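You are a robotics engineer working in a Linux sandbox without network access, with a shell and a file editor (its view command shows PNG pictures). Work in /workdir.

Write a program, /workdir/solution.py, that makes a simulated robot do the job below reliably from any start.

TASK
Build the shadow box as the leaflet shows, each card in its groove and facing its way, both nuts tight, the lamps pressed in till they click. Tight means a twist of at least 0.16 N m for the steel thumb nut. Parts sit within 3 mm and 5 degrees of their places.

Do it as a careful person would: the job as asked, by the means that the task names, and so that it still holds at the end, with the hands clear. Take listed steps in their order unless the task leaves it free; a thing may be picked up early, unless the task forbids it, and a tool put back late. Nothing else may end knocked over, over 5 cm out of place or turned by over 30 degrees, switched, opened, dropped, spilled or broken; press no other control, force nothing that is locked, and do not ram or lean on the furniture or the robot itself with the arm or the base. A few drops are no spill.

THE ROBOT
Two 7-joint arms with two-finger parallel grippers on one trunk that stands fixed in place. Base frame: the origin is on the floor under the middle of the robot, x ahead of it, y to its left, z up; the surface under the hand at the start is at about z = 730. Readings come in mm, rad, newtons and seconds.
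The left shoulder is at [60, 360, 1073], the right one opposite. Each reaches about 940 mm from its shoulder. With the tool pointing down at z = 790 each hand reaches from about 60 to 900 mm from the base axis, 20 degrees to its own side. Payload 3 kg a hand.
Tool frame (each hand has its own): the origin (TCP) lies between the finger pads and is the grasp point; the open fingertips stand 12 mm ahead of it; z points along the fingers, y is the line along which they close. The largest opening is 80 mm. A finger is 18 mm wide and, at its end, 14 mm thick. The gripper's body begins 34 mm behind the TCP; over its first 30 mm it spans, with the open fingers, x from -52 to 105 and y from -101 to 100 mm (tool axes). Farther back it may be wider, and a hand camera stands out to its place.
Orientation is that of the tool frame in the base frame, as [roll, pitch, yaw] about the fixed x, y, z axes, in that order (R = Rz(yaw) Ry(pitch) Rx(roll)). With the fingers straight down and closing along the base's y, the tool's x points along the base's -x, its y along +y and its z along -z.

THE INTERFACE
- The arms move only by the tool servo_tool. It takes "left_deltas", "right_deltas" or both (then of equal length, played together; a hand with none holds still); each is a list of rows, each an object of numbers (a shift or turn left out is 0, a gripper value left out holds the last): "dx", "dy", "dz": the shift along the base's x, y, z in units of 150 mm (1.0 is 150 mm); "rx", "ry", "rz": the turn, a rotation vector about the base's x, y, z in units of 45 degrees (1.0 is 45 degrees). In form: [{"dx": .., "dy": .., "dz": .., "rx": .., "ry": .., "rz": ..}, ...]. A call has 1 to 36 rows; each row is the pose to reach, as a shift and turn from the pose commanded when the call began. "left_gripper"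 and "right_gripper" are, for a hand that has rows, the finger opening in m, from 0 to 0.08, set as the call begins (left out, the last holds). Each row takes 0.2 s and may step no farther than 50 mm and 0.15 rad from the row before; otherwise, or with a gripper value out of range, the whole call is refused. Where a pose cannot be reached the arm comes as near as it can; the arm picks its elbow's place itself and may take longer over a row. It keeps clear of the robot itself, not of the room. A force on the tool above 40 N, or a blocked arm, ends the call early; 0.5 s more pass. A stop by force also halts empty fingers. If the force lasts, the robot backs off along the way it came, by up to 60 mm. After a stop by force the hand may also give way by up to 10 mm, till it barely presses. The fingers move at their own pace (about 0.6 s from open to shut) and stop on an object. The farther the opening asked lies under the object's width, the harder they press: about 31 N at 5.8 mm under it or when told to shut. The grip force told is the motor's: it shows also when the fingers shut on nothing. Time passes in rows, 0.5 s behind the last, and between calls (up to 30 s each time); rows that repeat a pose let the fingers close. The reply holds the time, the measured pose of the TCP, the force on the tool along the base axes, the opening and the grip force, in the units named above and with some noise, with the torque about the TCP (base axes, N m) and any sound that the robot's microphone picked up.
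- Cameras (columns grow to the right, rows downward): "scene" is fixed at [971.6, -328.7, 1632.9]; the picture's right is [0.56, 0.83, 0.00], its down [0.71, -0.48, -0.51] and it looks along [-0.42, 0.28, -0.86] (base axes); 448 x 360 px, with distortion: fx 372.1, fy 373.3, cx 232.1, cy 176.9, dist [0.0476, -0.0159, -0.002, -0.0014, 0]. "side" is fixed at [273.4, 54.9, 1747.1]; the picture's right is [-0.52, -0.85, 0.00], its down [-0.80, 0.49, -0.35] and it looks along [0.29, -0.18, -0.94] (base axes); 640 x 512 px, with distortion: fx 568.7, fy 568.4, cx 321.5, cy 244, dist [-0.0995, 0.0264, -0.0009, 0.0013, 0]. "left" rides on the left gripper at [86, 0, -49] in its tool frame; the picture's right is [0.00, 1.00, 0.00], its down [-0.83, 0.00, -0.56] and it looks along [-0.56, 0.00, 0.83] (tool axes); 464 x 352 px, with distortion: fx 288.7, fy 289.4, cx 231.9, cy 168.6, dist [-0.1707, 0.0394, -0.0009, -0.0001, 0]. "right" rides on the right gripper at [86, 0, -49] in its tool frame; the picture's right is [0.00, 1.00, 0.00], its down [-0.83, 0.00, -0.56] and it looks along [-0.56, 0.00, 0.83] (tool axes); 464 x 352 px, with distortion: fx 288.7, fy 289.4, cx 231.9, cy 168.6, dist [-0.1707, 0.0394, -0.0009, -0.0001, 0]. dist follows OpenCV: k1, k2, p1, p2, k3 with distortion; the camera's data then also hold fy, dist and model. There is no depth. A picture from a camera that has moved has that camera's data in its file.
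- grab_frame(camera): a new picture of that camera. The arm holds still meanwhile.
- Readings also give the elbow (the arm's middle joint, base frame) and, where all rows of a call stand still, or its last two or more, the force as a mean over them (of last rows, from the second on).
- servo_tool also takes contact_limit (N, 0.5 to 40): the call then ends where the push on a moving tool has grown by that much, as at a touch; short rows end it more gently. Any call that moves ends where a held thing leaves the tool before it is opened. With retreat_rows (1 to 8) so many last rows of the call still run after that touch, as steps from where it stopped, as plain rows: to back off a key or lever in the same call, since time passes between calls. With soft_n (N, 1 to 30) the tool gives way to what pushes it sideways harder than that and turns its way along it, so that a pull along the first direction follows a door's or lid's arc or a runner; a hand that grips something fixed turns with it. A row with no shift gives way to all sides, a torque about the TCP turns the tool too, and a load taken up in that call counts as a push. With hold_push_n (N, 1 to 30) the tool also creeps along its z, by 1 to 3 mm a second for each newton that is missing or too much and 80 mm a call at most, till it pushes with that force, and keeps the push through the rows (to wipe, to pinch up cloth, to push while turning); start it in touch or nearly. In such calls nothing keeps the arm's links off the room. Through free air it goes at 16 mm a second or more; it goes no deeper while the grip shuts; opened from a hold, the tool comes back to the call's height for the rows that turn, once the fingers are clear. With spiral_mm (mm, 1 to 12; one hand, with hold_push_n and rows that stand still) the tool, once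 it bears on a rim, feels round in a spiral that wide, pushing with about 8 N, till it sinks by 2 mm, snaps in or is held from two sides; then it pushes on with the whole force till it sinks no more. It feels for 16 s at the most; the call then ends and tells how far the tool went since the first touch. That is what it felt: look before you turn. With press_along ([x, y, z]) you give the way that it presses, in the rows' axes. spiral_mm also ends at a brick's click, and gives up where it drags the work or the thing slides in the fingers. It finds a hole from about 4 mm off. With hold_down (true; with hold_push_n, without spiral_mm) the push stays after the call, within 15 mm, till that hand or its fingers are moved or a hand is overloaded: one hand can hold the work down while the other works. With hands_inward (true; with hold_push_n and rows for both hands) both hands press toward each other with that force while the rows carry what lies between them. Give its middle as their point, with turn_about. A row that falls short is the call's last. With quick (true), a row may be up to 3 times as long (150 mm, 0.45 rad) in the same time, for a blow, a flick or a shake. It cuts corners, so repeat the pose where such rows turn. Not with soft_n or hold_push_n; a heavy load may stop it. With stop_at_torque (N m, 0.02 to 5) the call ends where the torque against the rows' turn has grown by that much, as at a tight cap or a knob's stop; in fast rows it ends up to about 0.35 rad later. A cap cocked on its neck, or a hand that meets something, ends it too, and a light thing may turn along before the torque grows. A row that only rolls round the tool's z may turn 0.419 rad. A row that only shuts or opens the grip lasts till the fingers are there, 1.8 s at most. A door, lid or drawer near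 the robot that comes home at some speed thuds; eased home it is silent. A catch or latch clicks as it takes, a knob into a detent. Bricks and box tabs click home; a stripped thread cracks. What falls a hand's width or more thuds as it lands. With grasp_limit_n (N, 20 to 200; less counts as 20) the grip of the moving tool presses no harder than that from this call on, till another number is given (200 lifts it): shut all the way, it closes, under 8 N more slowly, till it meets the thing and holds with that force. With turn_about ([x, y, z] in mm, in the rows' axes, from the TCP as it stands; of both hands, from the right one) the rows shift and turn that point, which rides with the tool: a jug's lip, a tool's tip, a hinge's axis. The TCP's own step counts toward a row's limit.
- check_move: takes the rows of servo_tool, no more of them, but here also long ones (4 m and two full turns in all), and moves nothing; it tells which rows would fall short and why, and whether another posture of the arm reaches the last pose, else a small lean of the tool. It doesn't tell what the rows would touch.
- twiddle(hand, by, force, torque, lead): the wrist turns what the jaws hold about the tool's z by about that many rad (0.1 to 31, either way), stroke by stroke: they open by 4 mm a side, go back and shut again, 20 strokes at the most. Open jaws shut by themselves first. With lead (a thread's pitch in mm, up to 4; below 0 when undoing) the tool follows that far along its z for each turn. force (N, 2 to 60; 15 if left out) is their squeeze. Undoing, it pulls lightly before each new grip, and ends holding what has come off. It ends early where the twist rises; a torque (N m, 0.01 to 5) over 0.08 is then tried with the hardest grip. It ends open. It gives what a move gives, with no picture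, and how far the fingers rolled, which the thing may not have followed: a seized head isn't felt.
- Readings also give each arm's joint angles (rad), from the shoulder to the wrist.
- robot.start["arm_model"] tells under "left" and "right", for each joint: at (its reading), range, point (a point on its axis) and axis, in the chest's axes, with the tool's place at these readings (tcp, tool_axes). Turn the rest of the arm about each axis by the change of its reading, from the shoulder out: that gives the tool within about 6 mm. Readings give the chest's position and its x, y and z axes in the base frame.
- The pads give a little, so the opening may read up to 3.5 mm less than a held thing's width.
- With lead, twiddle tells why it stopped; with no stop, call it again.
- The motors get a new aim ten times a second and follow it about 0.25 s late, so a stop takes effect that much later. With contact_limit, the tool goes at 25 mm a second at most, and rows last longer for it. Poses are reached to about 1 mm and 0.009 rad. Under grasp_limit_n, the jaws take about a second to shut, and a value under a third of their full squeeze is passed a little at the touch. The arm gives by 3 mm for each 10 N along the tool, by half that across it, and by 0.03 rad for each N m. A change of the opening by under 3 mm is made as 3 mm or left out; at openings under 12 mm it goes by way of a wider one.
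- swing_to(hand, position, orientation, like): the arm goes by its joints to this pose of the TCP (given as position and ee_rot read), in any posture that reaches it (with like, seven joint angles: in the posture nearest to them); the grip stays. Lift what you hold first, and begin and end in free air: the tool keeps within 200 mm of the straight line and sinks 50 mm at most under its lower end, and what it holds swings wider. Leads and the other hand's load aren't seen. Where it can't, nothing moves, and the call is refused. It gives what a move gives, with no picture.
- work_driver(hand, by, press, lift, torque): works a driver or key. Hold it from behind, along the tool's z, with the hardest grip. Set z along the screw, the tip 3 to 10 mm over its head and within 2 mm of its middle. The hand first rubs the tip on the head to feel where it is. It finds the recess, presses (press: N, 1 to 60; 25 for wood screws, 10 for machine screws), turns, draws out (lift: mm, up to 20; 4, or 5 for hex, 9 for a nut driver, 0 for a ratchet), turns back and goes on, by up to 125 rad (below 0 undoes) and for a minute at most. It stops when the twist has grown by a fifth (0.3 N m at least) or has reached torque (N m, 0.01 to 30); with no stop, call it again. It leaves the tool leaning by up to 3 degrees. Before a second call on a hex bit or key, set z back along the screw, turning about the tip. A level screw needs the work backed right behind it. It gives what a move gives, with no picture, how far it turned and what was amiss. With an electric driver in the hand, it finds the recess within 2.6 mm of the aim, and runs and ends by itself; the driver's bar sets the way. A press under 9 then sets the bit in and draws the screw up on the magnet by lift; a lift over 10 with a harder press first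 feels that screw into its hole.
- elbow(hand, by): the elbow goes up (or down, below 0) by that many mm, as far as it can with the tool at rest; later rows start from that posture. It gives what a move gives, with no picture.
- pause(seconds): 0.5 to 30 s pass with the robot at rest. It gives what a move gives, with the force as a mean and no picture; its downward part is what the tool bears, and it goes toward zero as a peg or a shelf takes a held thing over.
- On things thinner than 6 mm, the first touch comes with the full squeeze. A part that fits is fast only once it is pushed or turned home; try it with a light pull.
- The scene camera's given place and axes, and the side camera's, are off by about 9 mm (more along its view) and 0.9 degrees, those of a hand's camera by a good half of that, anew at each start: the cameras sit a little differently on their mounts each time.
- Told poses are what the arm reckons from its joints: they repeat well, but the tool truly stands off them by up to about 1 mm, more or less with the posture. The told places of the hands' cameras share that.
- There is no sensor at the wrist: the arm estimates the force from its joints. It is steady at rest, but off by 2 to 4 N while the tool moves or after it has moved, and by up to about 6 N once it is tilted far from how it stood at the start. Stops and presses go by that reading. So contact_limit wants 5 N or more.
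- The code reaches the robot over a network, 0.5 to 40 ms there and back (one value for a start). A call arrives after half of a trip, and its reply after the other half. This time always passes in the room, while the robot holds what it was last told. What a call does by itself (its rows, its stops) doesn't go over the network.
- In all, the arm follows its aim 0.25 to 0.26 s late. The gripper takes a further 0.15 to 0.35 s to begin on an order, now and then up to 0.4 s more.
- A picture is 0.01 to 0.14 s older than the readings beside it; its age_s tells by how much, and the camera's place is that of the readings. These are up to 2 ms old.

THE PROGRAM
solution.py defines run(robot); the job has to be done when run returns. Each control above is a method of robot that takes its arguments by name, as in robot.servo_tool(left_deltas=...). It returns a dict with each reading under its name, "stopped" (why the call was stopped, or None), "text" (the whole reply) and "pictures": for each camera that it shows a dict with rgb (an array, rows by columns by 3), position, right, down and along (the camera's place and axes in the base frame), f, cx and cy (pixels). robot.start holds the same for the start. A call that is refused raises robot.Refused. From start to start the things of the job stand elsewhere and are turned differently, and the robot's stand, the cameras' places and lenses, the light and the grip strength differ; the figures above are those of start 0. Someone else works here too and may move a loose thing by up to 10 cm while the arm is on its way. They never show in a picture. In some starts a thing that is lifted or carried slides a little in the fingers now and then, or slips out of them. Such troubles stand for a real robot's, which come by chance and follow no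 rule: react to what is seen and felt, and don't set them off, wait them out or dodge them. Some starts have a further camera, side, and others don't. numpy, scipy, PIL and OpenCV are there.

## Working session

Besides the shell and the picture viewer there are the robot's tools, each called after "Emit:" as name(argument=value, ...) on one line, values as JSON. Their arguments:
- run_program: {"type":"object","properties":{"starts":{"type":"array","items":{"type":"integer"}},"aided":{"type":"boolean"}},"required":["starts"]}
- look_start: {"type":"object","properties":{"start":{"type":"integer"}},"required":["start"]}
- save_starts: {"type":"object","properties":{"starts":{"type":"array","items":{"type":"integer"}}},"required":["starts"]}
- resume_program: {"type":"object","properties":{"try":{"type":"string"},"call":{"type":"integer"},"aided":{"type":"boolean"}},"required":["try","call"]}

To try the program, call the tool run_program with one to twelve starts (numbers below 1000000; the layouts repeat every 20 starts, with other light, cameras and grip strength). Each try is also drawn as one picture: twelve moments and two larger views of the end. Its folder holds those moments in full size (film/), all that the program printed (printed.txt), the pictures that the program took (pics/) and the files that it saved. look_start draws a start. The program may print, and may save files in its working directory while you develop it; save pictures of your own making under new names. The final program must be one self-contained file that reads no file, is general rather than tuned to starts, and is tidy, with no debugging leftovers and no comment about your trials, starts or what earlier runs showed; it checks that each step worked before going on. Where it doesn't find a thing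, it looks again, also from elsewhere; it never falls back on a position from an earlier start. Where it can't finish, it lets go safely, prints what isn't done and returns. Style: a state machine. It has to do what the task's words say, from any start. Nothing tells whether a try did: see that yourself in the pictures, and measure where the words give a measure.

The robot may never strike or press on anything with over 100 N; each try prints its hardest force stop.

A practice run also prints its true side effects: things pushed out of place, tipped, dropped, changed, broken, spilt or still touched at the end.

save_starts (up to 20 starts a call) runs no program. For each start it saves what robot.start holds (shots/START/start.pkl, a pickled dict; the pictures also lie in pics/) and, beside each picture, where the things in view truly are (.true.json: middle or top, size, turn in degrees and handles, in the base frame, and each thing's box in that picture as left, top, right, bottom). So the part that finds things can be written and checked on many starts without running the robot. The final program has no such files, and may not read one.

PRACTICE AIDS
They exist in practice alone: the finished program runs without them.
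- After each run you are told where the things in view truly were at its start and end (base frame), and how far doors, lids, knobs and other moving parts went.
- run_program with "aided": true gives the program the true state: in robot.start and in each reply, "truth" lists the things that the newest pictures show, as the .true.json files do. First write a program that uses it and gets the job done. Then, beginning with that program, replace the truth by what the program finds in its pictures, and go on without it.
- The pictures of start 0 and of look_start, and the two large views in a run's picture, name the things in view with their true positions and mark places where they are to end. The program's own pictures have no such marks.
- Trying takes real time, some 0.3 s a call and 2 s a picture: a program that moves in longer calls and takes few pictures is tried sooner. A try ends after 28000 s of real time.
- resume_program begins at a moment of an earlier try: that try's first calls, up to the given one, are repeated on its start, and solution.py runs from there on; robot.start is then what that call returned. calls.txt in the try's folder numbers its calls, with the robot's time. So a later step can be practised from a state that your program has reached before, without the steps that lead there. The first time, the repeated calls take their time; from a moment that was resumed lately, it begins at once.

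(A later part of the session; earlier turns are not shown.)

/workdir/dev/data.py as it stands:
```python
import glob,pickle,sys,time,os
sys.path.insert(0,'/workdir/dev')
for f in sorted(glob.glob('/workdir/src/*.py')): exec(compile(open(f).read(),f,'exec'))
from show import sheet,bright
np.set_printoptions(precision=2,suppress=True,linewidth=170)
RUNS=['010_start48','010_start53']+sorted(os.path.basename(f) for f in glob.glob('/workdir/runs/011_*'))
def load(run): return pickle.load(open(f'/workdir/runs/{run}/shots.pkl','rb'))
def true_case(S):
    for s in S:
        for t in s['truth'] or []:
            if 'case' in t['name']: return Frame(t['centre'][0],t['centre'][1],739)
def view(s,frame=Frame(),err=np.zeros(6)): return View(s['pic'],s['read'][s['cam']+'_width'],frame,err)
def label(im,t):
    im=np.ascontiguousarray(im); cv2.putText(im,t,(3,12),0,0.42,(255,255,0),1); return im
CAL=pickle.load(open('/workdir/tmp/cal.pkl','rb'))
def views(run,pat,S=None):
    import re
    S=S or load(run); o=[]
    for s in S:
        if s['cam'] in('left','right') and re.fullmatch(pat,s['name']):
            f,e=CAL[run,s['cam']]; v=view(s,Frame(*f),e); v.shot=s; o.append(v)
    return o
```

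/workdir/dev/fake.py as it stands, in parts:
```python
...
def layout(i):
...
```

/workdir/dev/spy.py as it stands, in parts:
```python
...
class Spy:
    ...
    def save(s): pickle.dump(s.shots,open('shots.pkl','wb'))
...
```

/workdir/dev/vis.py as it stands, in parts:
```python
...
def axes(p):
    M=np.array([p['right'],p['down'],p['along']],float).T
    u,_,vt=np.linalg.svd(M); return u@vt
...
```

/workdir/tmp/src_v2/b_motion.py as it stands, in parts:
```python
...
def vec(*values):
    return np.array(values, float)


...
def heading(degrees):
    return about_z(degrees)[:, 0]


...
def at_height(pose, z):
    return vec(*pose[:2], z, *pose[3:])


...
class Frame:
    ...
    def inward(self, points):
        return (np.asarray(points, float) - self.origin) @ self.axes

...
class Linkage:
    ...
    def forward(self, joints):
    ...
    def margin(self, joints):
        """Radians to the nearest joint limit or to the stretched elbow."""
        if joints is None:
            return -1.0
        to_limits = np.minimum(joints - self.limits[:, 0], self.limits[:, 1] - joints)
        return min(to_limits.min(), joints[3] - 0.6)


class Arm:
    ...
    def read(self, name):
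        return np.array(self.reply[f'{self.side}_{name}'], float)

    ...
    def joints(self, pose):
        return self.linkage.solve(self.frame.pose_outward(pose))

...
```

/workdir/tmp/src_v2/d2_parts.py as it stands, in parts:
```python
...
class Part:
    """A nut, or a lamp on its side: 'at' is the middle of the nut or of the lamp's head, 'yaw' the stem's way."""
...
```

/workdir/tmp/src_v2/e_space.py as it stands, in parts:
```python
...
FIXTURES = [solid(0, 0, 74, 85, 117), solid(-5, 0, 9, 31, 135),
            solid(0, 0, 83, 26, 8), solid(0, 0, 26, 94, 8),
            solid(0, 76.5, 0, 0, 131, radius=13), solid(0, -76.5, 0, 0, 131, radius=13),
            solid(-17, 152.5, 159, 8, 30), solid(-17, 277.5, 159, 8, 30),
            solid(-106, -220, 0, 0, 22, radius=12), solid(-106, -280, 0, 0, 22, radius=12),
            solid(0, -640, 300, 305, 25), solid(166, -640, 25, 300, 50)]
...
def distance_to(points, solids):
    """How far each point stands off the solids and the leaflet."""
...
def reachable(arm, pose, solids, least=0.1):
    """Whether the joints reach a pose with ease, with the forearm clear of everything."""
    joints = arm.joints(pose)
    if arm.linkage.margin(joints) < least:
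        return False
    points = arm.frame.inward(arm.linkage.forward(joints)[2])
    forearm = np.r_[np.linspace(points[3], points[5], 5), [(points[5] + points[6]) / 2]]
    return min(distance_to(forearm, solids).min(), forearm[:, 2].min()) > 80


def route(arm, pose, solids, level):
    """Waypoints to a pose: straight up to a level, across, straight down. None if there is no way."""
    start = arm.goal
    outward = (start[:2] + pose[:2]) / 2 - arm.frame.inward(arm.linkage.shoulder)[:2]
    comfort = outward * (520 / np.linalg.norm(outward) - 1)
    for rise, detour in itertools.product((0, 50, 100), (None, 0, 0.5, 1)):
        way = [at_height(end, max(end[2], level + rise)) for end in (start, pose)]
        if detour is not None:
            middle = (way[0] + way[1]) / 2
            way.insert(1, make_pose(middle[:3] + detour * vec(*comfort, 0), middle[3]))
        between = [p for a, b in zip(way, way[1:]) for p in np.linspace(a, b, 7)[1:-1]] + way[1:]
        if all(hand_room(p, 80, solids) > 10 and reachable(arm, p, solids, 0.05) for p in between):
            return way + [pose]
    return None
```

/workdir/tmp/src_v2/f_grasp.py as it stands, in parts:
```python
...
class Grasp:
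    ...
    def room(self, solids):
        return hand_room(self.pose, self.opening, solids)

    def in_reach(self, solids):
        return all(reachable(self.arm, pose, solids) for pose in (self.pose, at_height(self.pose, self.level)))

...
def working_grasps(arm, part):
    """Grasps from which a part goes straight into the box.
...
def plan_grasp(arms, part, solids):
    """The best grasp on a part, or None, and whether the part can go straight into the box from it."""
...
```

```bash
cd /workdir; cat dev/ev.py; echo; cat dev/watch.py; echo; sed -n 1,80p dev/spy.py; grep -h -E "MOVED" runs/01[68]_start*/printed.txt | head -5; ls runs/018_start112
```

```text
# ev.py RUNPREFIX: troubles of each run with the parts seen before and after
import sys,glob,re
for run in sorted(glob.glob(f'/workdir/runs/{sys.argv[1]}*')):
    L=open(run+'/states.txt').read().split('\n'); n=0
    for i,l in enumerate(L):
        if 'TROUBLE' in l and n<3 and not re.search('groove|free place',l):
            n+=1
            b=[x for x in L[:i] if '> parts' in x]; a=[x for x in L[i:] if '> parts' in x]; t=[x for x in L[max(0,i-9):i] if '> take' in x]
            P=lambda x: re.findall(r"'(\w+)', ([-\d.]+), ([-\d.]+)",x)
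            b5=[x for x in b if not 'parts 1 ' in x]
            known=P(b[-1])+P(b5[-1]) if b5 else []
            new=[p for p in (P(a[0]) if a else []) if all(abs(float(p[1])-float(q[1]))+abs(float(p[2])-float(q[2]))>8 for q in known)]
            print(run[-9:],l[12:70],'|',t and t[-1][11:42],'-> new',new)

# logs every state, tags pictures, stores the job's state for resuming
def _wrap(name):
    f=getattr(Job,name)
    def g(self):
        r=self.robot; r.tag=name+'_'+(self.to_do[0].replace(' ','') if self.to_do else '')
        r.states.append(dict(n=r.n,state=name,blob=_dump(self)))
        r.log.write(f"{r.n} t{r.last['clock']:.0f} real{time.time()-T0:.0f} {name} {self.to_do[:1]}\n"); r.log.flush()
        return f(self)
    g.__name__=name; setattr(Job,name,g)
def _dump(j):
    F=lambda f: None if f is None else [*f.origin.tolist(),float(f.yaw)]
    P=lambda p: None if p is None else [p.kind,p.at.tolist(),float(p.yaw)]
    h=j.held
    return dict(arms=[(F(a.frame),a.mount_error.tolist()) for a in j.arms],to_do=list(j.to_do),cards={k:(float(c.x),c.tint.tolist(),float(c.y),c.handled) for k,c in (j.cards or {}).items()},
        parts=[P(p) for p in j.parts],lid=F(j.lid),case=F(j.case),at=j.at_work and j.at_work.side,part=P(j.part),
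        held=h and [h.arm.side,h.pose.tolist(),h.width,h.opening,h.level])
def _card(x,t,y=215.,h=True):
    c=Card(x,vec(*t)); c.y,c.handled=y,h; return c
def _load(j,b):
    F=lambda f: None if f is None else Frame(*f)
    P=lambda p: None if p is None else Part(p[0],vec(*p[1]),p[2])
    for a,(f,e) in zip(j.arms,b['arms']): a.frame,a.mount_error=F(f),vec(*e)
    j.to_do=b['to_do']; j.cards={k:_card(*v) for k,v in b['cards'].items()}; j.parts=[P(p) for p in b['parts']]
    j.lid,j.case,j.part=F(b['lid']),F(b['case']),P(b['part']); j.at_work=b['at'] and getattr(j,b['at'])
    h=b['held']; j.held=h and Grasp(getattr(j,h[0]),vec(*h[1]),*h[2:])
import inspect,time
T0=time.time()
for _n,_f in list(vars(Job).items()):
    if inspect.isfunction(_f) and list(inspect.signature(_f).parameters)==['self'] and _n not in('run','park','holding','check_hold','done','solids_on_board','aim_at_lid','choose'): _wrap(_n)
RESUME=None
LOG=[]
def note(*a): LOG[0].write('   > '+' '.join(str(x) for x in a)+'\n'); LOG[0].flush()
_ft=Job.feel_top
def _feel(self,at,e):
    t=_ft(self,at,e); note('top',at,e,t and round(t,2)); return t
Job.feel_top=_feel
_sh=Card.shows
def _shows(self,v,x,y,z):
    note('tint',round(x),round(y,1),z,np.round(tint_gap(band_tints(v,x,y,z),self.tint).astype(float),2).tolist()); return _sh(self,v,x,y,z)
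Card.shows=_shows
_tk=Job.take
def _take(self,g):
    note('take',g.arm.side,g.pose,'w',g.width,'o',g.opening,'room',round(g.room(self.solids(self.lid if g.width==16 else None)),1)); return _tk(self,g)
Job.take=_take
_sd=Job.set_down
def _down(self,g):
    note('down',g.pose); return _sd(self,g)
Job.set_down=_down
_fp=find_parts
def find_parts(v,s):
    P=_fp(v,s); note('parts',len(v),[(p.kind,*np.round(p.at[:2],1).tolist(),round(p.yaw),round(float(p.score),2)) for p in P]); return P
_fe=fit_edges
def fit_edges(*a):
    f,e,sh=_fe(*a); note('edges',f.origin,round(f.yaw,2),e,round(sh,2)); return f,e,sh
_fb=find_board
def find_board(*a):
    f,sc=_fb(*a); note('board',f.origin,f.yaw,round(float(sc),2)); return f,sc
_mc=match_cards
def match_cards(v):
    c=_mc(v)
    if c:
        t=np.array([k.tint for k in c.values()]); note('cards',[float(k.x) for k in c.values()]==[109,1,-107,-35,73,-143,-71,37],np.round((t[7]-t[6]).astype(float),2).tolist(),np.round(tint_gap(np.array(list(CARD_TINTS.values())),t-t.mean(0)),2).max())
    return c
_rc=Job.recover
def _rec(self,state):
    import sys; note('TROUBLE',state.__name__,sys.exc_info()[1]); return _rc(self,state)
Job.recover=_rec
Job.done=lambda self: self.to_do.pop(0)
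def go(robot):
    robot.states=[]; robot.log=open('states.txt','w'); LOG.append(robot.log); j=Job(robot); j.first=j.find_case
    try:
        if RESUME:
            robot.n=RESUME['n']; _load(j,RESUME['blob']); j.first=getattr(j,RESUME['state'])
        j.run(j.first)
    finally: pickle.dump(robot.states,open('states.pkl','wb'))


# ---------------------------------------------------------------- practice only
import pickle
np.set_printoptions(precision=1,suppress=True,linewidth=170)
class Spy:
    def __init__(s,r):
        s.r=r; s.start=r.start; s.Refused=r.Refused; s.last=r.start; s.n=0; s.things={}; s.shots=[]; s.tag=''; s.note(r.start)
    def note(s,o):
        if 'clock' in o: s.last=o
        seen={}
        for t in o.get('truth') or []: seen.setdefault(t['name'],[]).append(t)
        for n,ts in seen.items():
            old=s.things.get(n,[])
            if ('nut' in n or 'lamp' in n) and len(ts)==1 and old:
                far=max(old,key=lambda t:np.linalg.norm(np.array(t['centre'])-ts[0]['centre']))
                if np.linalg.norm(np.array(far['centre'])-ts[0]['centre'])>15: ts=ts+[far]
            s.things[n]=ts
    def find(s,name): return [t for n,ts in s.things.items() if name in n for t in ts]
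    def save(s): pickle.dump(s.shots,open('shots.pkl','wb'))
    def __getattr__(s,k):
        if k=='log': raise AttributeError(k)
        f=getattr(s.r,k)
        def g(**a):
            o=f(**a); s.n+=1; s.note(o)
            if k=='grab_frame': s.shots.append(dict(name=s.tag,n=s.n,cam=a['camera'],pic=o['pictures'][a['camera']],truth=o.get('truth'),read={k:v for k,v in s.last.items() if k not in('pictures','truth')}))
            if k!='grab_frame' and hasattr(s,'log'):
                h='left' if 'left_deltas' in a or a.get('hand')=='left' else 'right'
                s.log.write(f"      {s.n} {k[:5]} {h[0]} t{o['clock']} {o[h+'_position']} w{o[h+'_width']} F{o[h+'_contact_force']} {o.get('heard') or ''} {o['stopped'] or ''}\n")
            if o.get('heard'): print('HEARD',s.n,o['clock'],o['heard'])
            return o
        return g
def st(arm,tag=''):
    print(tag,'#',arm.robot.n,'t',arm.reply['clock'],arm.pose,'F',arm.read('contact_force'),'T',np.round(arm.read('torque'),3).tolist(),'w',arm.width,'g',arm.read('grip_force'),'|',arm.reply['stopped'])
def snap(arm,tag,cam=None):
    arm.robot.tag=tag; return arm.robot.grab_frame(camera=cam or arm.side)
def tell(robot,frame,name):
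    print('   ',name,[(frame.inward(t['centre']),t['tilt'],t['yaw']) for t in robot.find(name)])
def run(robot):
    robot=Spy(robot)
    try: go(robot)
    finally: robot.save()
calls.txt
film
film.png
pics
printed.txt
shots.pkl
solution.py
states.pkl
states.txt
```

```bash
cd /workdir; python3 - <<'E'
import glob,re,collections
d=collections.defaultdict(list)
for f in sorted(glob.glob('runs/01[68]_start*/states.txt')):
    for l in open(f):
        m=re.match(r'\s+> tint (\S+) (\S+) (\S+) \[(.*)\]',l)
        if m and m[4].strip(): d[(m[3],round(float(m[1])/7)*7 if m[3]=='103' else m[1])].append(float(m[4].split()[0].strip(',')))
for k,v in sorted(d.items(),key=str): print(k,sorted(v)[-8:],len(v))
E
```

```text
Traceback (most recent call last):
  File "<stdin>", line 6, in <module>
ValueError: could not convert string to float: 'pane'
```

```bash
cd /workdir; python3 dev/ev.py 018 | cut -c1-200; python3 dev/ev.py 016 | cut -c1-200; python3 - <<'E'
import glob,re,collections
d=collections.defaultdict(list)
for f in sorted(glob.glob('runs/018_start*/states.txt')):
    for l in open(f):
        m=re.match(r'\s+> tint (\S+) (\S+) (\S+) \[(.*)\]',l)
        if m and m[4].strip(): d[(m[3],round(float(m[1])/7)*7 if m[3]=='103' else m[1])].append(float(m[4].split()[0].strip(',')))
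for k,v in sorted(d.items(),key=str): print(k,sorted(v)[-8:],len(v))
E
```

```text
_start109  take_part the fingers met something on their way down | ight [  59.5 -215.    16.8  -75 -> new [('lamp', '66.5', '-287.5')]
_start112  take_part the fingers stand 0.0 mm apart on a thing of 25 | ight [-109.8 -138.6   14.    80 -> new [('nut', '-138.8', '-205.2')]
_start113  rake the right arm stopped: stopped in row 3 (right hand) | ight [-143.  215.   92.   90.   -> new []
_start117  take_part the fingers stand 0.0 mm apart on a thing of 25 | ight [-118.   -81.9   15.6   50 -> new [('nut', '-92.2', '-146.9')]
_start101  place_lid the lid does not go over the studs | [] -> new []
_start101  take_part the lamp is not where it was | [] -> new []
_start102  take_part the fingers stand 0.0 mm apart on a thing of 25 | ight [-162.5 -205.4   16.6    0 -> new [('nut', '-84.7', '-145.5')]
_start104  take_part the fingers stand 0.0 mm apart on a thing of 25 | ight [  60.9 -216.1   14.    60 -> new [('nut', '115.6', '-240.4')]
_start105  take_part the lamp is not where it was | [] -> new []
_start105  take_part the fingers stand 0.0 mm apart on a thing of 22 | ight [  59.  -211.6   16.8  -16 -> new [('lamp', '-4.5', '-168.2')]
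_start106  take_part the fingers met something on their way down | ight [-117.5   46.1   16.6  207 -> new []
_start111  take_part the fingers stand 0.0 mm apart on a thing of 22 | ight [-157.7 -183.3   16.6   75 -> new [('lamp', '-142.5', '-107.8')]
_start113  take_card the left arm stopped: stopped in row 3 (left ha | eft [109. 215.  92. -90.   0.   -> new []
_start113  take_card the left arm stopped: stopped in row 3 (left ha | eft [-35. 215.  92. -90.   0.   -> new []
_start114  take_part the fingers stand 0.0 mm apart on a thing of 22 | ight [  66.8 -215.3   16.8  -74 -> new [('lamp', '41.8', '-139.8')]
_start116  move_lid the fingers met something on their way down | ight [  54.9 -214.7   20.    89 -> new []
('103', -21) [0.04, 0.07, 0.07, 0.08, 0.1, 0.1, 0.12, 0.15] 12
('103', -35) [0.19, 0.2, 0.34, 0.39, 0.41, 0.41, 0.47, 0.82] 13
('103', -49) [0.06, 0.06, 0.06, 0.06, 0.07, 0.08, 0.09, 0.1] 12
('103', -63) [0.03, 0.04, 0.04, 0.04, 0.05, 0.08, 0.08, 0.1] 12
('103', -7) [0.06, 0.07, 0.09, 0.11, 0.13, 0.15, 0.16, 0.22] 12
('103', 21) [0.06, 0.08, 0.08, 0.1, 0.1, 0.14, 0.17, 0.21] 12
('103', 35) [0.08, 0.08, 0.08, 0.1, 0.1, 0.1, 0.13, 0.13] 12
('103', 7) [0.05, 0.05, 0.05, 0.05, 0.07, 0.07, 0.07, 0.13] 12
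('93', '-143') [0.22, 0.26, 0.26, 0.34, 0.34, 0.35, 0.45, 1.7] 10
```

```bash
cd /workdir; cat dev/fake.py; cat tmp/map2.txt | tail -12; cat tmp/map0.txt | tail -12; python3 - <<'E'
exec(open('/workdir/dev/fake.py').read())
F,A,T=layout(7)
p=Part('nut',vec(125,-125))
for g in working_grasps(A[0],p): print(g.pose, round(g.room(FIXTURES),1), g.in_reach(FIXTURES))
E
```

```text
exec(open('/workdir/dev/data.py').read())
import json
class Fake:
    def __init__(s,i): s.start=pickle.load(open(f'/workdir/shots/{i}/start.pkl','rb'))
def layout(i):
    th={}
    for f in glob.glob(f'/workdir/shots/{i}/pics/*.true.json'):
        for t in json.load(open(f))['things']: th[(t['name'],tuple(t['centre']))]=t
    L=list(th.values()); c=[t for t in L if 'case' in t['name']][0]; F=Frame(*c['centre'][:2],739)
    r=Fake(i); A=[Arm(r,'right'),Arm(r,'left')]
    for a in A: a.frame=F
    return F,A,[(k,F.inward(t['centre']),t['yaw']) for t in L for k in('nut','lamp') if k in t['name']]
  -50 .... .... .... .... .... ...X                                                                #    #    #    #     
  -65 .... .... .... .... .... ...X                                                                #    #    #    #     
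  -80 .... .... .... .... .... ....                                                                #    #    #    #     
  -95 .... .... .... .... .... .... .. .                                                           #    #    #    #     
 -110 .... .... .... .... .... .... .... .... .... .... .. . XX   XX   .X   ...  .... .... ...X .X.X X.XX XXXX XXXX     
 -125 .... .... .... .... .... .... .... .... .... .... .... .... .... .... .... .... .... .... .... ...X X.XX XXXX     
 -140 .... .... .... .... .... .... .... .... .... .... .... .... .... .... .... .... .... .... .... .... .... ..XX     
 -190 .... .... .... .... ...  .. . .... .... .... .... .... .... .... .... .... .... .... .... .... .... .... ....     
 -220 .... .... ....                     .... .... .... .... .... .... .... .... .... .... .... .... .... .... ....     
 -250 .... .... .... .... ..   ..   .... .... .... .... .... .... .... .... .... .... .... .... .... .... .... .... ....
 -280 .... .... ....                     .... .... .... .... .... .... .... .... .... .... .... .... .... .... .... ....
 -300 .... .... .... .. .           . .  .... .... .... .... .... .... .... .... .... .... .... .... .... .... .... ....
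  -50 .... .... .... .... .... ...X                                                                #    #    #    #     
  -65 .... .... .... .... .... ...X                                                                #    #    #    #     
  -80 .... .... .... .... .... ....                                                                #    #    #    #     
  -95 .... .... .... .... .... .... .. .                                                           #    #    #    #     
 -110 .... .... .... .... .... .... .... .... .... .... .. . XX   XX   .X   ...  .... .... .... XX.X XXXX XXXX XXXX     
 -125 .... .... .... .... .... .... .... .... .... .... .... .... .... .... .... .... .... .... .... .X.X XXXX XXXX     
 -140 .... .... .... .... .... .... .... .... .... .... .... .... .... .... .... .... .... .... .... .... ...X X.XX     
 -190 .... .... .... .... ...  .. . .... .... .... .... .... .... .... .... .... .... .... .... .... .... .... ....     
 -220 .... .... ....                     .... .... .... .... .... .... .... .... .... .... .... .... .... .... ....     
 -250 .... .... .... .... ..   ..   .... .... .... .... .... .... .... .... .... .... .... .... .... .... .... .... ....
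 -280 .... .... ....                     .... .... .... .... .... .... .... .... .... .... .... .... .... .... .... ....
 -300 .... .... .... .. .           . .  .... .... .... .... .... .... .... .... .... .... .... .... .... .... .... ....
[ 125. -125.   14.    0.    0.    0.] 21.0 False
[ 125. -125.   14.   10.    0.    0.] 7.0 False
[ 125. -125.   14.   20.    0.    0.] -3.0 False
[ 125. -125.   14.   30.    0.    0.] -17.8 False
[ 125. -125.   14.   40.    0.    0.] -26.0 False
[ 125. -125.   14.   50.    0.    0.] -26.2 False
[ 125. -125.   14.   60.    0.    0.] -28.2 False
[ 125. -125.   14.   70.    0.    0.] -27.7 False
[ 125. -125.   14.   80.    0.    0.] -28.8 False
[ 125. -125.   14.   90.    0.    0.] -27.1 False
[ 125. -125.   14.  100.    0.    0.] -28.8 False
[ 125. -125.   14.  110.    0.    0.] -27.7 False
[ 125. -125.   14.  120.    0.    0.] -23.8 False
[ 125. -125.   14.  130.    0.    0.] -17.4 False
[ 125. -125.   14.  140.    0.    0.] -8.5 False
[ 125. -125.   14.  150.    0.    0.] -6.5 False
[ 125. -125.   14.  160.    0.    0.] -11.5 False
[ 125. -125.   14.  170.    0.    0.] -13.8 False
[ 125. -125.   14.  180.    0.    0.] -13.2 False
[ 125. -125.   14.  190.    0.    0.] -13.8 False
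[ 125. -125.   14.  200.    0.    0.] -11.5 False
[ 125. -125.   14.  210.    0.    0.] -17.8 False
[ 125. -125.   14.  220.    0.    0.] -26.0 False
[ 125. -125.   14.  230.    0.    0.] -26.2 False
[ 125. -125.   14.  240.    0.    0.] -28.2 False
[ 125. -125.   14. -110.    0.    0.] -27.7 False
[ 125. -125.   14. -100.    0.    0.] -28.8 False
[ 125. -125.   14.  -90.    0.    0.] -27.1 False
[ 125. -125.   14.  -80.    0.    0.] -28.8 False
[ 125. -125.   14.  -70.    0.    0.] -27.7 False
[ 125. -125.   14.  -60.    0.    0.] -23.8 False
[ 125. -125.   14.  -50.    0.    0.] -27.1 False
[ 125. -125.   14.  -40.    0.    0.] -28.1 False
[ 125. -125.   14.  -30.    0.    0.] -24.3 False
[ 125. -125.   14.  -20.    0.    0.] -8.5 False
[ 125. -125.   14.  -10.    0.    0.] 8.8 False
```

```bash
cd /workdir; python3 - <<'E'
exec(open('/workdir/dev/fake.py').read())
F,A,T=layout(7); a=A[0]
p=Part('nut',vec(125,-125))
for at in ((125,-125),(110,-125),(60,-215),(140,-140)):
  g=working_grasps(a,Part('nut',vec(*at)))[0]
  for pose in (g.pose,at_height(g.pose,185)):
    j=a.joints(pose); print(pose,j,a.linkage.margin(j))
    P=a.frame.inward(a.linkage.forward(j)[2]); fo=np.r_[np.linspace(P[3],P[5],5),[(P[5]+P[6])/2]]
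    print(np.round(fo).tolist(),np.round(distance_to(fo,FIXTURES)))
E
```

```text
[ 125. -125.   14.    0.    0.    0.] [0.36 0.78 0.   1.79 0.   0.57 0.36] 0.9474715307494288
[[-215.0, -255.0, 501.0], [-151.0, -230.0, 431.0], [-86.0, -206.0, 361.0], [-22.0, -181.0, 291.0], [43.0, -156.0, 221.0], [84.0, -141.0, 168.0]] [366. 296. 226. 156.  90.  57.]
[ 125. -125.  185.    0.    0.    0.] [0.36 0.45 0.   1.83 0.   0.86 0.36] 1.2056755129873307
[[-279.0, -279.0, 582.0], [-198.0, -248.0, 534.0], [-118.0, -218.0, 487.0], [-38.0, -187.0, 439.0], [43.0, -156.0, 392.0], [84.0, -141.0, 339.0]] [447. 399. 352. 304. 257. 204.]
[ 110. -125.   14.    0.    0.    0.] [0.37 0.75 0.   1.85 0.   0.54 0.37] 0.9778238082178569
[[-221.0, -254.0, 509.0], [-159.0, -230.0, 437.0], [-97.0, -206.0, 365.0], [-34.0, -181.0, 293.0], [28.0, -157.0, 221.0], [69.0, -141.0, 168.0]] [374. 302. 230. 158.  90.  56.]
[ 110. -125.  185.    0.    0.    0.] [0.37 0.42 0.   1.89 0.   0.83 0.37] 1.1449900723996334
[[-288.0, -281.0, 589.0], [-209.0, -250.0, 540.0], [-130.0, -219.0, 491.0], [-51.0, -188.0, 441.0], [28.0, -157.0, 392.0], [69.0, -141.0, 339.0]] [454. 405. 356. 306. 257. 204.]
[  60. -215.   14.    0.    0.    0.] [0.25 0.61 0.   2.15 0.   0.38 0.25] 0.8833208444918252
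[[-238.0, -292.0, 547.0], [-185.0, -279.0, 465.0], [-132.0, -265.0, 384.0], [-79.0, -251.0, 302.0], [-25.0, -237.0, 221.0], [17.0, -226.0, 168.0]] [412. 330. 253. 178. 150. 138.]
[  60. -215.  185.    0.    0.    0.] [0.25 0.22 0.   2.19 0.   0.73 0.25] 0.8466817260329256
[[-332.0, -317.0, 624.0], [-255.0, -297.0, 566.0], [-179.0, -277.0, 508.0], [-102.0, -257.0, 450.0], [-25.0, -237.0, 392.0], [17.0, -226.0, 338.0]] [489. 431. 373. 315. 257. 203.]
[ 140. -140.   14.    0.    0.    0.] [0.33 0.8  0.   1.75 0.   0.59 0.33] 0.9272789736024559
[[-209.0, -261.0, 495.0], [-143.0, -238.0, 426.0], [-76.0, -215.0, 358.0], [-10.0, -192.0, 290.0], [57.0, -169.0, 221.0], [98.0, -155.0, 168.0]] [360. 291. 223. 159.  95.  74.]
[ 140. -140.  185.    0.    0.    0.] [0.33 0.48 0.   1.79 0.   0.87 0.33] 1.1912250313408235
[[-271.0, -283.0, 576.0], [-189.0, -254.0, 530.0], [-107.0, -226.0, 484.0], [-25.0, -197.0, 438.0], [57.0, -169.0, 392.0], [98.0, -155.0, 339.0]] [441. 395. 349. 303. 257. 204.]
```

```bash
cd /workdir; python3 - <<'E'
exec(open('/workdir/dev/fake.py').read())
import re
out=[]
for f in sorted(glob.glob('/workdir/runs/01[68]_start*/states.txt')):
    n=int(re.search(r'start(\d+)',f)[1]); F,A,T=layout(n%20); side='right'
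    for l in open(f):
        m=re.match(r'\s+> (take (\w+)|down) \[(.*?)\]',l)
        if not m: continue
        side=m[2] or side
        a=A[side=='left']; pose=np.array(m[3].split(),float)
        j=a.joints(pose)
        if j is None or pose[2]>50: continue
        _,_,P,X=a.linkage.forward(j)
        d=[]
        for s in (1,-1):
            q=a.frame.inward(P[5]+s*90*X[5]); d.append(min(distance_to(q,FIXTURES),q[2]))
        out.append((round(d[0]),round(d[1]),n,side,pose.round().tolist()))
print(len(out))
for k in (0,1):
    for o in sorted(out,key=lambda o:o[k])[:6]: print(o)
    print()
F,A,T=layout(7); a=A[0]; print(a.linkage.forward(a.joints(vec(60,-215,14,0,0,0)))[3].round(2).tolist())
E
```

```text
293
(58, 131, 105, 'right', [58.0, -255.0, 17.0, 75.0, 45.0, 0.0])
(86, 171, 118, 'right', [100.0, -170.0, 14.0, -15.0, 0.0, 0.0])
(86, 160, 112, 'right', [60.0, -214.0, 17.0, 105.0, 24.0, 0.0])
(90, 171, 101, 'right', [62.0, -217.0, 14.0, 60.0, 0.0, 0.0])
(90, 171, 101, 'right', [62.0, -216.0, 14.0, 60.0, 0.0, 0.0])
(90, 171, 104, 'right', [61.0, -216.0, 14.0, 60.0, 0.0, 0.0])

(178, 98, 126, 'right', [36.0, -234.0, 17.0, 165.0, 50.0, 0.0])
(190, 103, 102, 'right', [-170.0, 68.0, 14.0, 130.0, 0.0, 0.0])
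(183, 104, 116, 'right', [-131.0, 35.0, 14.0, 0.0, 0.0, 0.0])
(189, 104, 100, 'right', [-139.0, -10.0, 14.0, 10.0, 0.0, 0.0])
(203, 104, 108, 'right', [-158.0, 4.0, 14.0, 30.0, 0.0, 0.0])
(191, 104, 115, 'right', [-163.0, 3.0, 14.0, -22.0, 0.0, 0.0])

[[0.0, 0.0, 1.0], [-0.25, 0.97, 0.0], [0.55, 0.14, 0.82], [-0.25, 0.97, -0.0], [0.36, 0.09, -0.93], [-0.25, 0.97, 0.0], [0.0, 0.0, -1.0]]
```

```bash
cd /workdir; ls runs/018_start113/film; python3 -c "
from PIL import Image
import glob
fs=sorted(glob.glob('runs/018_start113/film/*'))
ims=[Image.open(f).convert('RGB') for f in fs]
print([i.size for i in ims])
a=Image.new('RGB',(1344,720))
for k,i in enumerate([2,3,4,8,9,10]): a.paste(ims[i].resize((448,360)),(448*(k%3),360*(k//3)))
a.save('tmp/a.png')"
```

```text
00_0s.png
01_37s.png
02_78s.png
03_109s.png
04_155s.png
05_226s.png
06_319s.png
07_441s.png
08_612s.png
09_798s.png
10_987s.png
11_1154s.png
[(640, 400), (640, 400), (640, 400), (640, 400), (640, 400), (640, 400), (640, 400), (640, 400), (640, 400), (640, 400), (640, 400), (640, 400)]
```

View /workdir/tmp/a.png

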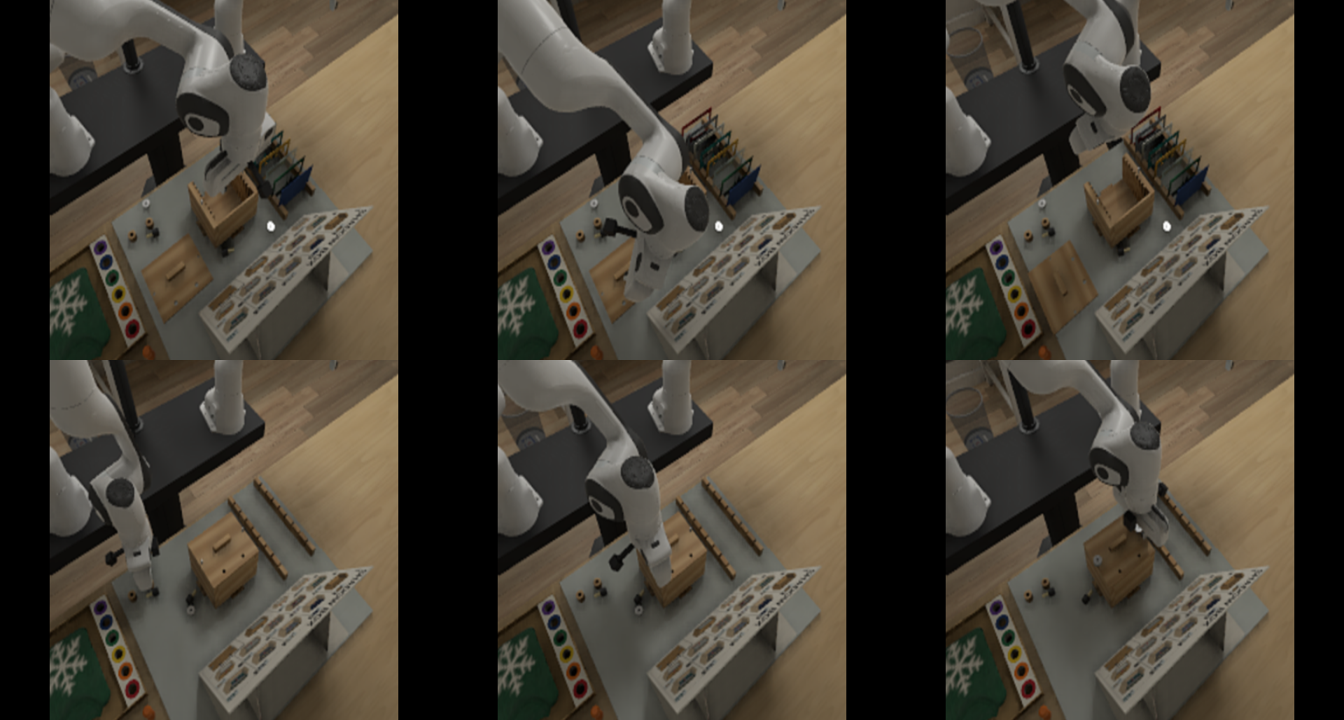

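```bash
cd /workdir; python3 - <<'E'
import re
p='src/e_space.py'; s=open(p).read()
old=s[s.index("    points = arm.frame.inward(arm.linkage.forward(joints)[2])"):s.index("def route(")]
new='''    _, _, points, axes = arm.linkage.forward(joints)
    forearm = arm.frame.inward(np.r_[np.linspace(points[3], points[5], 5), points[5] + np.outer((-85, 85), axes[5])])
    return min(distance_to(forearm, solids).min(), forearm[:, 2].min()) > 68


'''
s=s.replace(old,new); open(p,'w').write(s)
E
./mk.sh dev/spy.py dev/watch.py; ls tmp/*.py; cat tmp/t5.py; cat tmp/t9.py; cat dev/data.py | head -30
```

```text
1621 solution.py
tmp/ba.py
tmp/gs.py
tmp/h.py
tmp/ik1.py
tmp/lay.py
tmp/mont.py
tmp/resume.py
tmp/t10.py
tmp/t11.py
tmp/t12.py
tmp/t2.py
tmp/t3.py
tmp/t4.py
tmp/t5.py
tmp/t6.py
tmp/t7.py
tmp/t8.py
tmp/t9.py
tmp/x.py
exec(open('/workdir/dev/fake.py').read())
for i in range(20):
    F,A,T=layout(i); out=[]
    mk=lambda k,c,yaw: Part(k,c-(10*heading(yaw) if k=='lamp' else 0),yaw if k=='lamp' else 0)
    for n,(k,c,y0) in enumerate(T):
        others=[mk(*t) for m,t in enumerate(T) if m!=n and (k=='nut' or t[0]=='lamp')]
        solids=FIXTURES+part_solids(others); o=[]
        if c[0]>80: continue
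        for yaw in ([0] if k=='nut' else (y0,y0+28,y0-28)):
            p=mk(k,c,yaw)
            g,w=plan_grasp(A,p,solids)
            if g is None: o.append('NONE'); continue
            s=f"{g.arm.side[0]}{'*' if w else ''}{g.pose[3]:.0f}/{g.pose[4]:.0f}o{g.opening:.0f}r{g.room(solids):.0f}"
            if not w:
                r,m=plan_set_down(g,p,A[0],solids)
                s+='>X' if r is None else f'>{m.yaw}'+('' if any(q.fits(solids,8) for q in working_grasps(A[0],m)) else '!')
            o.append(s)
        out.append(f"{k}({c[0]:.0f},{c[1]:.0f}) "+' '.join(o))
    print(i,' | '.join(out))
exec(open('/workdir/dev/fake.py').read())
for i in range(20):
    F,A,T=layout(i)
    for k,c,y in T:
        if c[0]>80:
            p=Part(k,c-(10*heading(y) if k=='lamp' else 0),y if k=='lamp' else 0)
            s=plan_stroke(A[0],p,FIXTURES+[CARDS_IN_RACK]+lid_solids(Frame(60,-250,6,90)))
            print(i,k,c[:2],s and [q[[0,1,3]].round().tolist() for q in s])
import glob,pickle,sys,time,os
sys.path.insert(0,'/workdir/dev')
for f in sorted(glob.glob('/workdir/src/*.py')): exec(compile(open(f).read(),f,'exec'))
from show import sheet,bright
np.set_printoptions(precision=2,suppress=True,linewidth=170)
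RUNS=['010_start48','010_start53']+sorted(os.path.basename(f) for f in glob.glob('/workdir/runs/011_*'))
def load(run): return pickle.load(open(f'/workdir/runs/{run}/shots.pkl','rb'))
def true_case(S):
    for s in S:
        for t in s['truth'] or []:
            if 'case' in t['name']: return Frame(t['centre'][0],t['centre'][1],739)
def view(s,frame=Frame(),err=np.zeros(6)): return View(s['pic'],s['read'][s['cam']+'_width'],frame,err)
def label(im,t):
    im=np.ascontiguousarray(im); cv2.putText(im,t,(3,12),0,0.42,(255,255,0),1); return im
CAL=pickle.load(open('/workdir/tmp/cal.pkl','rb'))
def views(run,pat,S=None):
    import re
    S=S or load(run); o=[]
    for s in S:
        if s['cam'] in('left','right') and re.fullmatch(pat,s['name']):
            f,e=CAL[run,s['cam']]; v=view(s,Frame(*f),e); v.shot=s; o.append(v)
    return o
```

```bash
cd /workdir; cat > tmp/t12.py <<'E'
exec(open('/workdir/dev/fake.py').read())
if len(sys.argv)>2: exec(open(sys.argv[2]).read())
i=int(sys.argv[1]); F,A,T=layout(i); print('layout',i,F.origin)
def zone(xs,ys):
  print('     ',*[f'{x:5d}' for x in xs])
  for y in ys:
    o=[]
    for x in xs:
        s=''
        for p in [Part('nut',vec(x,y))]+[Part('lamp',vec(x,y,0)-10*heading(a),a) for a in (0,45,90,135)]:
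            if p.kind=='lamp' and min(distance_to(vec(x,y,0)+k*heading(p.yaw),FIXTURES)-r for k,r in((-10,13),(16,7)))<0 or p.kind=='nut' and distance_to(p.at,FIXTURES)<13: s+=' '; continue
            g,w=plan_grasp(A,p,FIXTURES); s+='X' if g is None else '.'
        o.append(s)
    print(f'{y:5d}',*o,flush=True)
zone((-100,-70,-40,0,40,70,90),(128,121,114,107))
zone((-110,-100,-92),(80,50,0,-50))
zone((95,110,125,140,152),(-80,-95,-110,-125,-140,-160))
E
python3 tmp/t12.py 7 > tmp/map7.txt & python3 tmp/t12.py 0 > tmp/map0.txt; wait; cat tmp/map7.txt tmp/map0.txt
```

```text
layout 7 [538.  -5. 739.]
       -100   -70   -40     0    40    70    90
  128 ..    ..    ..    ..    ..    ..    ..   
  121 ..X.. ..X.X ..X.X ..X.X ..X.X ..X.X .X..X
  114 ..... ..... ..... ..    ..... ..... ..X..
  107 ..... ..X . ..X   XX    ..  X ... X ..X.X
       -110  -100   -92
   80 ..... X.X.. X XX 
   50 ...X. X..XX X  X 
    0 ..... .  .       
  -50 ..... ..... .  . 
         95   110   125   140   152
  -80 X XXX XXXXX XXXXX .X.XX X  X 
  -95 X.XXX ...XX ...XX ...XX X  X 
 -110 ..... ..... ....X ....X X  X 
 -125 ..... ..... ..... ..... .  X 
 -140 ..... ..... ..... ..... .  X 
 -160 ..... ..... ..... ..... .  X 
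layout 0 [638. -55. 739.]
       -100   -70   -40     0    40    70    90
  128 ..    ..    ..    ..    ..    ..    ..   
  121 ..X.. ..X.X ..X.X ..X.X ..X.X ..X.X .X..X
  114 ..... ..... ..... ..    ..... ..... ..XX.
  107 ..... ..X . ..X   XX    ..  X ... X ..X.X
       -110  -100   -92
   80 ..... X.X.. X XX 
   50 ..... X..X. X  X 
    0 ..... .  .       
  -50 ..... ..... .  . 
         95   110   125   140   152
  -80 X XXX XXXXX XXXXX .X.XX X  X 
  -95 XXXXX ..XXX ...XX ...XX X  X 
 -110 ..... ....X ....X ....X X  X 
 -125 ..... ..... ..... ....X X  X 
 -140 ..... ..... ..... ..... X  X 
 -160 ..... ..... ..... ..... .  X 
```

```bash
cd /workdir; python3 tmp/t5.py > tmp/t5.txt 2>&1 & python3 tmp/t9.py 2>&1 | cut -c1-220; wait; cut -c1-230 tmp/t5.txt
```

```text
0 lamp [109. -60.] [[127.0, -53.0, 127.0], [127.0, -85.0, 127.0], [118.0, -105.0, 127.0], [118.0, -142.0, 127.0], [85.0, -146.0, 127.0], [61.0, -164.0, 127.0]]
5 lamp [145. -43.] [[127.0, 22.0, 127.0], [127.0, -85.0, 127.0], [118.0, -105.0, 127.0], [118.0, -142.0, 127.0], [85.0, -146.0, 127.0], [61.0, -164.0, 127.0]]
6 nut [ 117. -101.] [[127.0, -85.0, 127.0], [118.0, -105.0, 127.0], [118.0, -142.0, 127.0], [85.0, -146.0, 127.0], [61.0, -164.0, 127.0]]
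11 nut [131. -53.] [[127.0, -19.0, 127.0], [127.0, -85.0, 127.0], [118.0, -105.0, 127.0], [118.0, -142.0, 127.0], [85.0, -146.0, 127.0], [61.0, -164.0, 127.0]]
13 nut [133.  95.] [[127.0, 116.0, 53.0], [127.0, -40.0, 53.0]]
13 lamp [105. -58.] [[127.0, -50.0, 127.0], [127.0, -85.0, 127.0], [118.0, -105.0, 127.0], [118.0, -142.0, 127.0], [85.0, -146.0, 127.0], [61.0, -164.0, 127.0]]
15 nut [107. -31.] [[127.0, -28.0, 127.0], [127.0, -85.0, 127.0], [118.0, -105.0, 127.0], [118.0, -142.0, 127.0], [85.0, -146.0, 127.0], [61.0, -164.0, 127.0]]
16 nut [135. -58.] [[127.0, -18.0, 127.0], [127.0, -85.0, 127.0], [118.0, -105.0, 127.0], [118.0, -142.0, 127.0], [85.0, -146.0, 127.0], [61.0, -164.0, 127.0]]
17 nut [140. -42.] [[127.0, 4.0, 127.0], [127.0, -85.0, 127.0], [118.0, -105.0, 127.0], [118.0, -142.0, 127.0], [85.0, -146.0, 127.0], [61.0, -164.0, 127.0]]
18 nut [103. -60.] [[127.0, -63.0, 127.0], [127.0, -85.0, 127.0], [118.0, -105.0, 127.0], [118.0, -142.0, 127.0], [85.0, -146.0, 127.0], [61.0, -164.0, 127.0]]
0 nut(-130,-273) r*-10/0o37r10 | nut(-139,-10) r*10/0o37r11 | lamp(-166,-215) r58/0o34r12>105 r-94/0o34r14>105 r210/0o34r17>105
1 nut(-164,-230) r150/-24o37r12>45 | lamp(-119,-103) r171/0o34r11>105 r19/0o34r6>105 r158/24o38r11>105 | nut(-109,-4) r170/50o37r8>105 | lamp(-121,-247) l-114/0o50r3>105 r94/24o50r4>105 r-67/12o23r4>105
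2 nut(-164,-205) r0/24o37r14>105 | lamp(-155,-285) r206/-24o38r11>135 r39/24o42r8>105 r193/-24o34r13>135 | nut(-170,68) r*130/0o37r18 | lamp(-83,-261) r-16/12o42r3>105 r177/-12o38r9>105 r91/12o23r7>105
3 nut(-169,-158) r*70/0o37r26 | lamp(-53,-244) r165/0o19r9>135 r13/0o19r14>105 r-73/0o42r9>105 | nut(-159,-44) r*30/0o37r24 | lamp(-68,-281) r130/0o42r10>105 r128/0o34r10>105 r72/0o19r7>105
4 nut(-124,-40) r30/-24o37r13>135 | lamp(-101,9) r178/50o50r6>165 r146/50o26r6>165! NONE | nut(-49,-186) r*70/0o37r26 | lamp(-169,-256) r129/0o34r17>105 r157/0o34r16>105 r101/12o34r17>105
5 nut(-131,-101) r*60/0o37r13 | nut(-170,-204) r*80/0o37r14 | lamp(-68,-140) r72/-12o50r11>105 r190/24o34r10>105 r104/-24o42r16>165
6 nut(-142,-215) r0/12o37r16>105 | lamp(-108,57) r208/50o23r8>285! NONE r0/-12o23r4>135 | lamp(-60,-222) r*-46/45o34r5 r162/0o34r23>105 r106/0o34r8>105
7 nut(-118,30) r180/45o37r12>105 | lamp(-113,-188) r59/0o38r12>105 r72/0o42r4>105 r61/0o38r11>105 | nut(-151,-252) r*90/0o37r11 | lamp(-154,-201) r67/0o19r14>135 r-85/0o19r8>105 r219/0o19r17>105
8 nut(-107,-104) r80/-12o37r10>105 | lamp(-44,-132) r106/-32o38r8>-15 r119/-32o26r6>-15 r93/-32o34r13>-15 | nut(-158,4) r*30/0o37r13 | lamp(-138,-261) r102/12o19r7>105 r145/-12o38r9>105 r89/12o23r7>105
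9 nut(-113,-120) r*10/0o37r10 | lamp(-169,94) r102/12o34r15>105 r-50/12o34r12>105 r269/-24o38r10>135 | nut(63,-121) r80/-32o37r12>75 | lamp(-158,-139) r241/0o34r16>105 r89/0o34r16>105 r33/0o34r26>105
10 nut(-110,-84) r190/50o37r9>105 | lamp(-72,-186) r110/0o19r14>105 r138/0o34r5>105 r82/0o34r8>105 | nut(-55,-115) r90/-32o37r8>75 | lamp(-135,21) r206/45o34r15>285! r204/45o42r15>285! r-2/-12o34r9>135
11 lamp(-161,-195) r78/24o38r18>105 r-44/24o38r14>105 r65/24o34r16>105 | nut(-117,83) r110/24o37r6>75 | lamp(-64,-188) r85/0o50r14>105 r203/12o34r10>105 r*-33/45o34r12
12 nut(-46,-221) r*60/0o37r14 | lamp(-164,-86) r138/24o34r11>105 r-14/0o34r14>105 r140/12o42r11>105 | nut(-110,-138) r*80/0o37r12 | lamp(-169,-30) r10/0o34r14>105 r38/-12o34r15>135 r-18/0o34r10>105
13 nut(-166,-203) r*70/0o37r14 | lamp(-75,-226) r-15/0o50r10>105 r13/0o50r11>105 r212/0o38r12>105
14 nut(-59,-135) r40/-12o37r10>105 | lamp(-102,-56) l-149/50o42r5>-15 r179/50o50r7>165 r198/50o38r9>105 | nut(-169,-35) r*40/0o37r14 | lamp(-45,-294) r97/0o34r15>105 r125/0o34r8>105 r69/0o34r11>105
15 nut(-165,-128) r*90/0o37r13 | lamp(-45,-267) r168/0o34r22>105 r196/0o34r23>105 r140/0o34r22>105 | lamp(-165,4) r-22/0o50r29>75 r6/0o50r36>75 r25/0o38r18>135
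16 nut(-131,36) r*0/0o37r5 | lamp(-90,-264) r57/0o50r7>105 r10/0o38r6>105 r89/0o26r6>105 | lamp(-158,-30) r37/0o38r14>105 r-10/0o50r30>105 r*204/45o34r15
17 nut(-117,-81) r50/-12o37r4>105 | lamp(-167,-218) r161/-12o34r20>105 r189/-12o34r21>105 r-47/24o34r11>105 | lamp(-172,-65) r130/24o34r11>105 r-22/0o34r27>105 r12/0o50r38>105
18 nut(-98,-82) NONE | lamp(-166,-16) r*182/45o34r15 r*210/45o34r7 r*154/45o34r15 | lamp(-140,-137) r90/0o34r12>105 r-77/24o38r17>105 r62/0o34r23>105
19 nut(-171,28) r*40/0o37r15 | lamp(-141,-165) r62/0o34r23>105 r90/0o34r33>105 r34/0o34r14>105 | nut(-142,-285) r*30/0o37r11 | lamp(-124,-51) r50/-24o38r13>135 r3/-12o50r8>105 r37/-12o34r16>105
```

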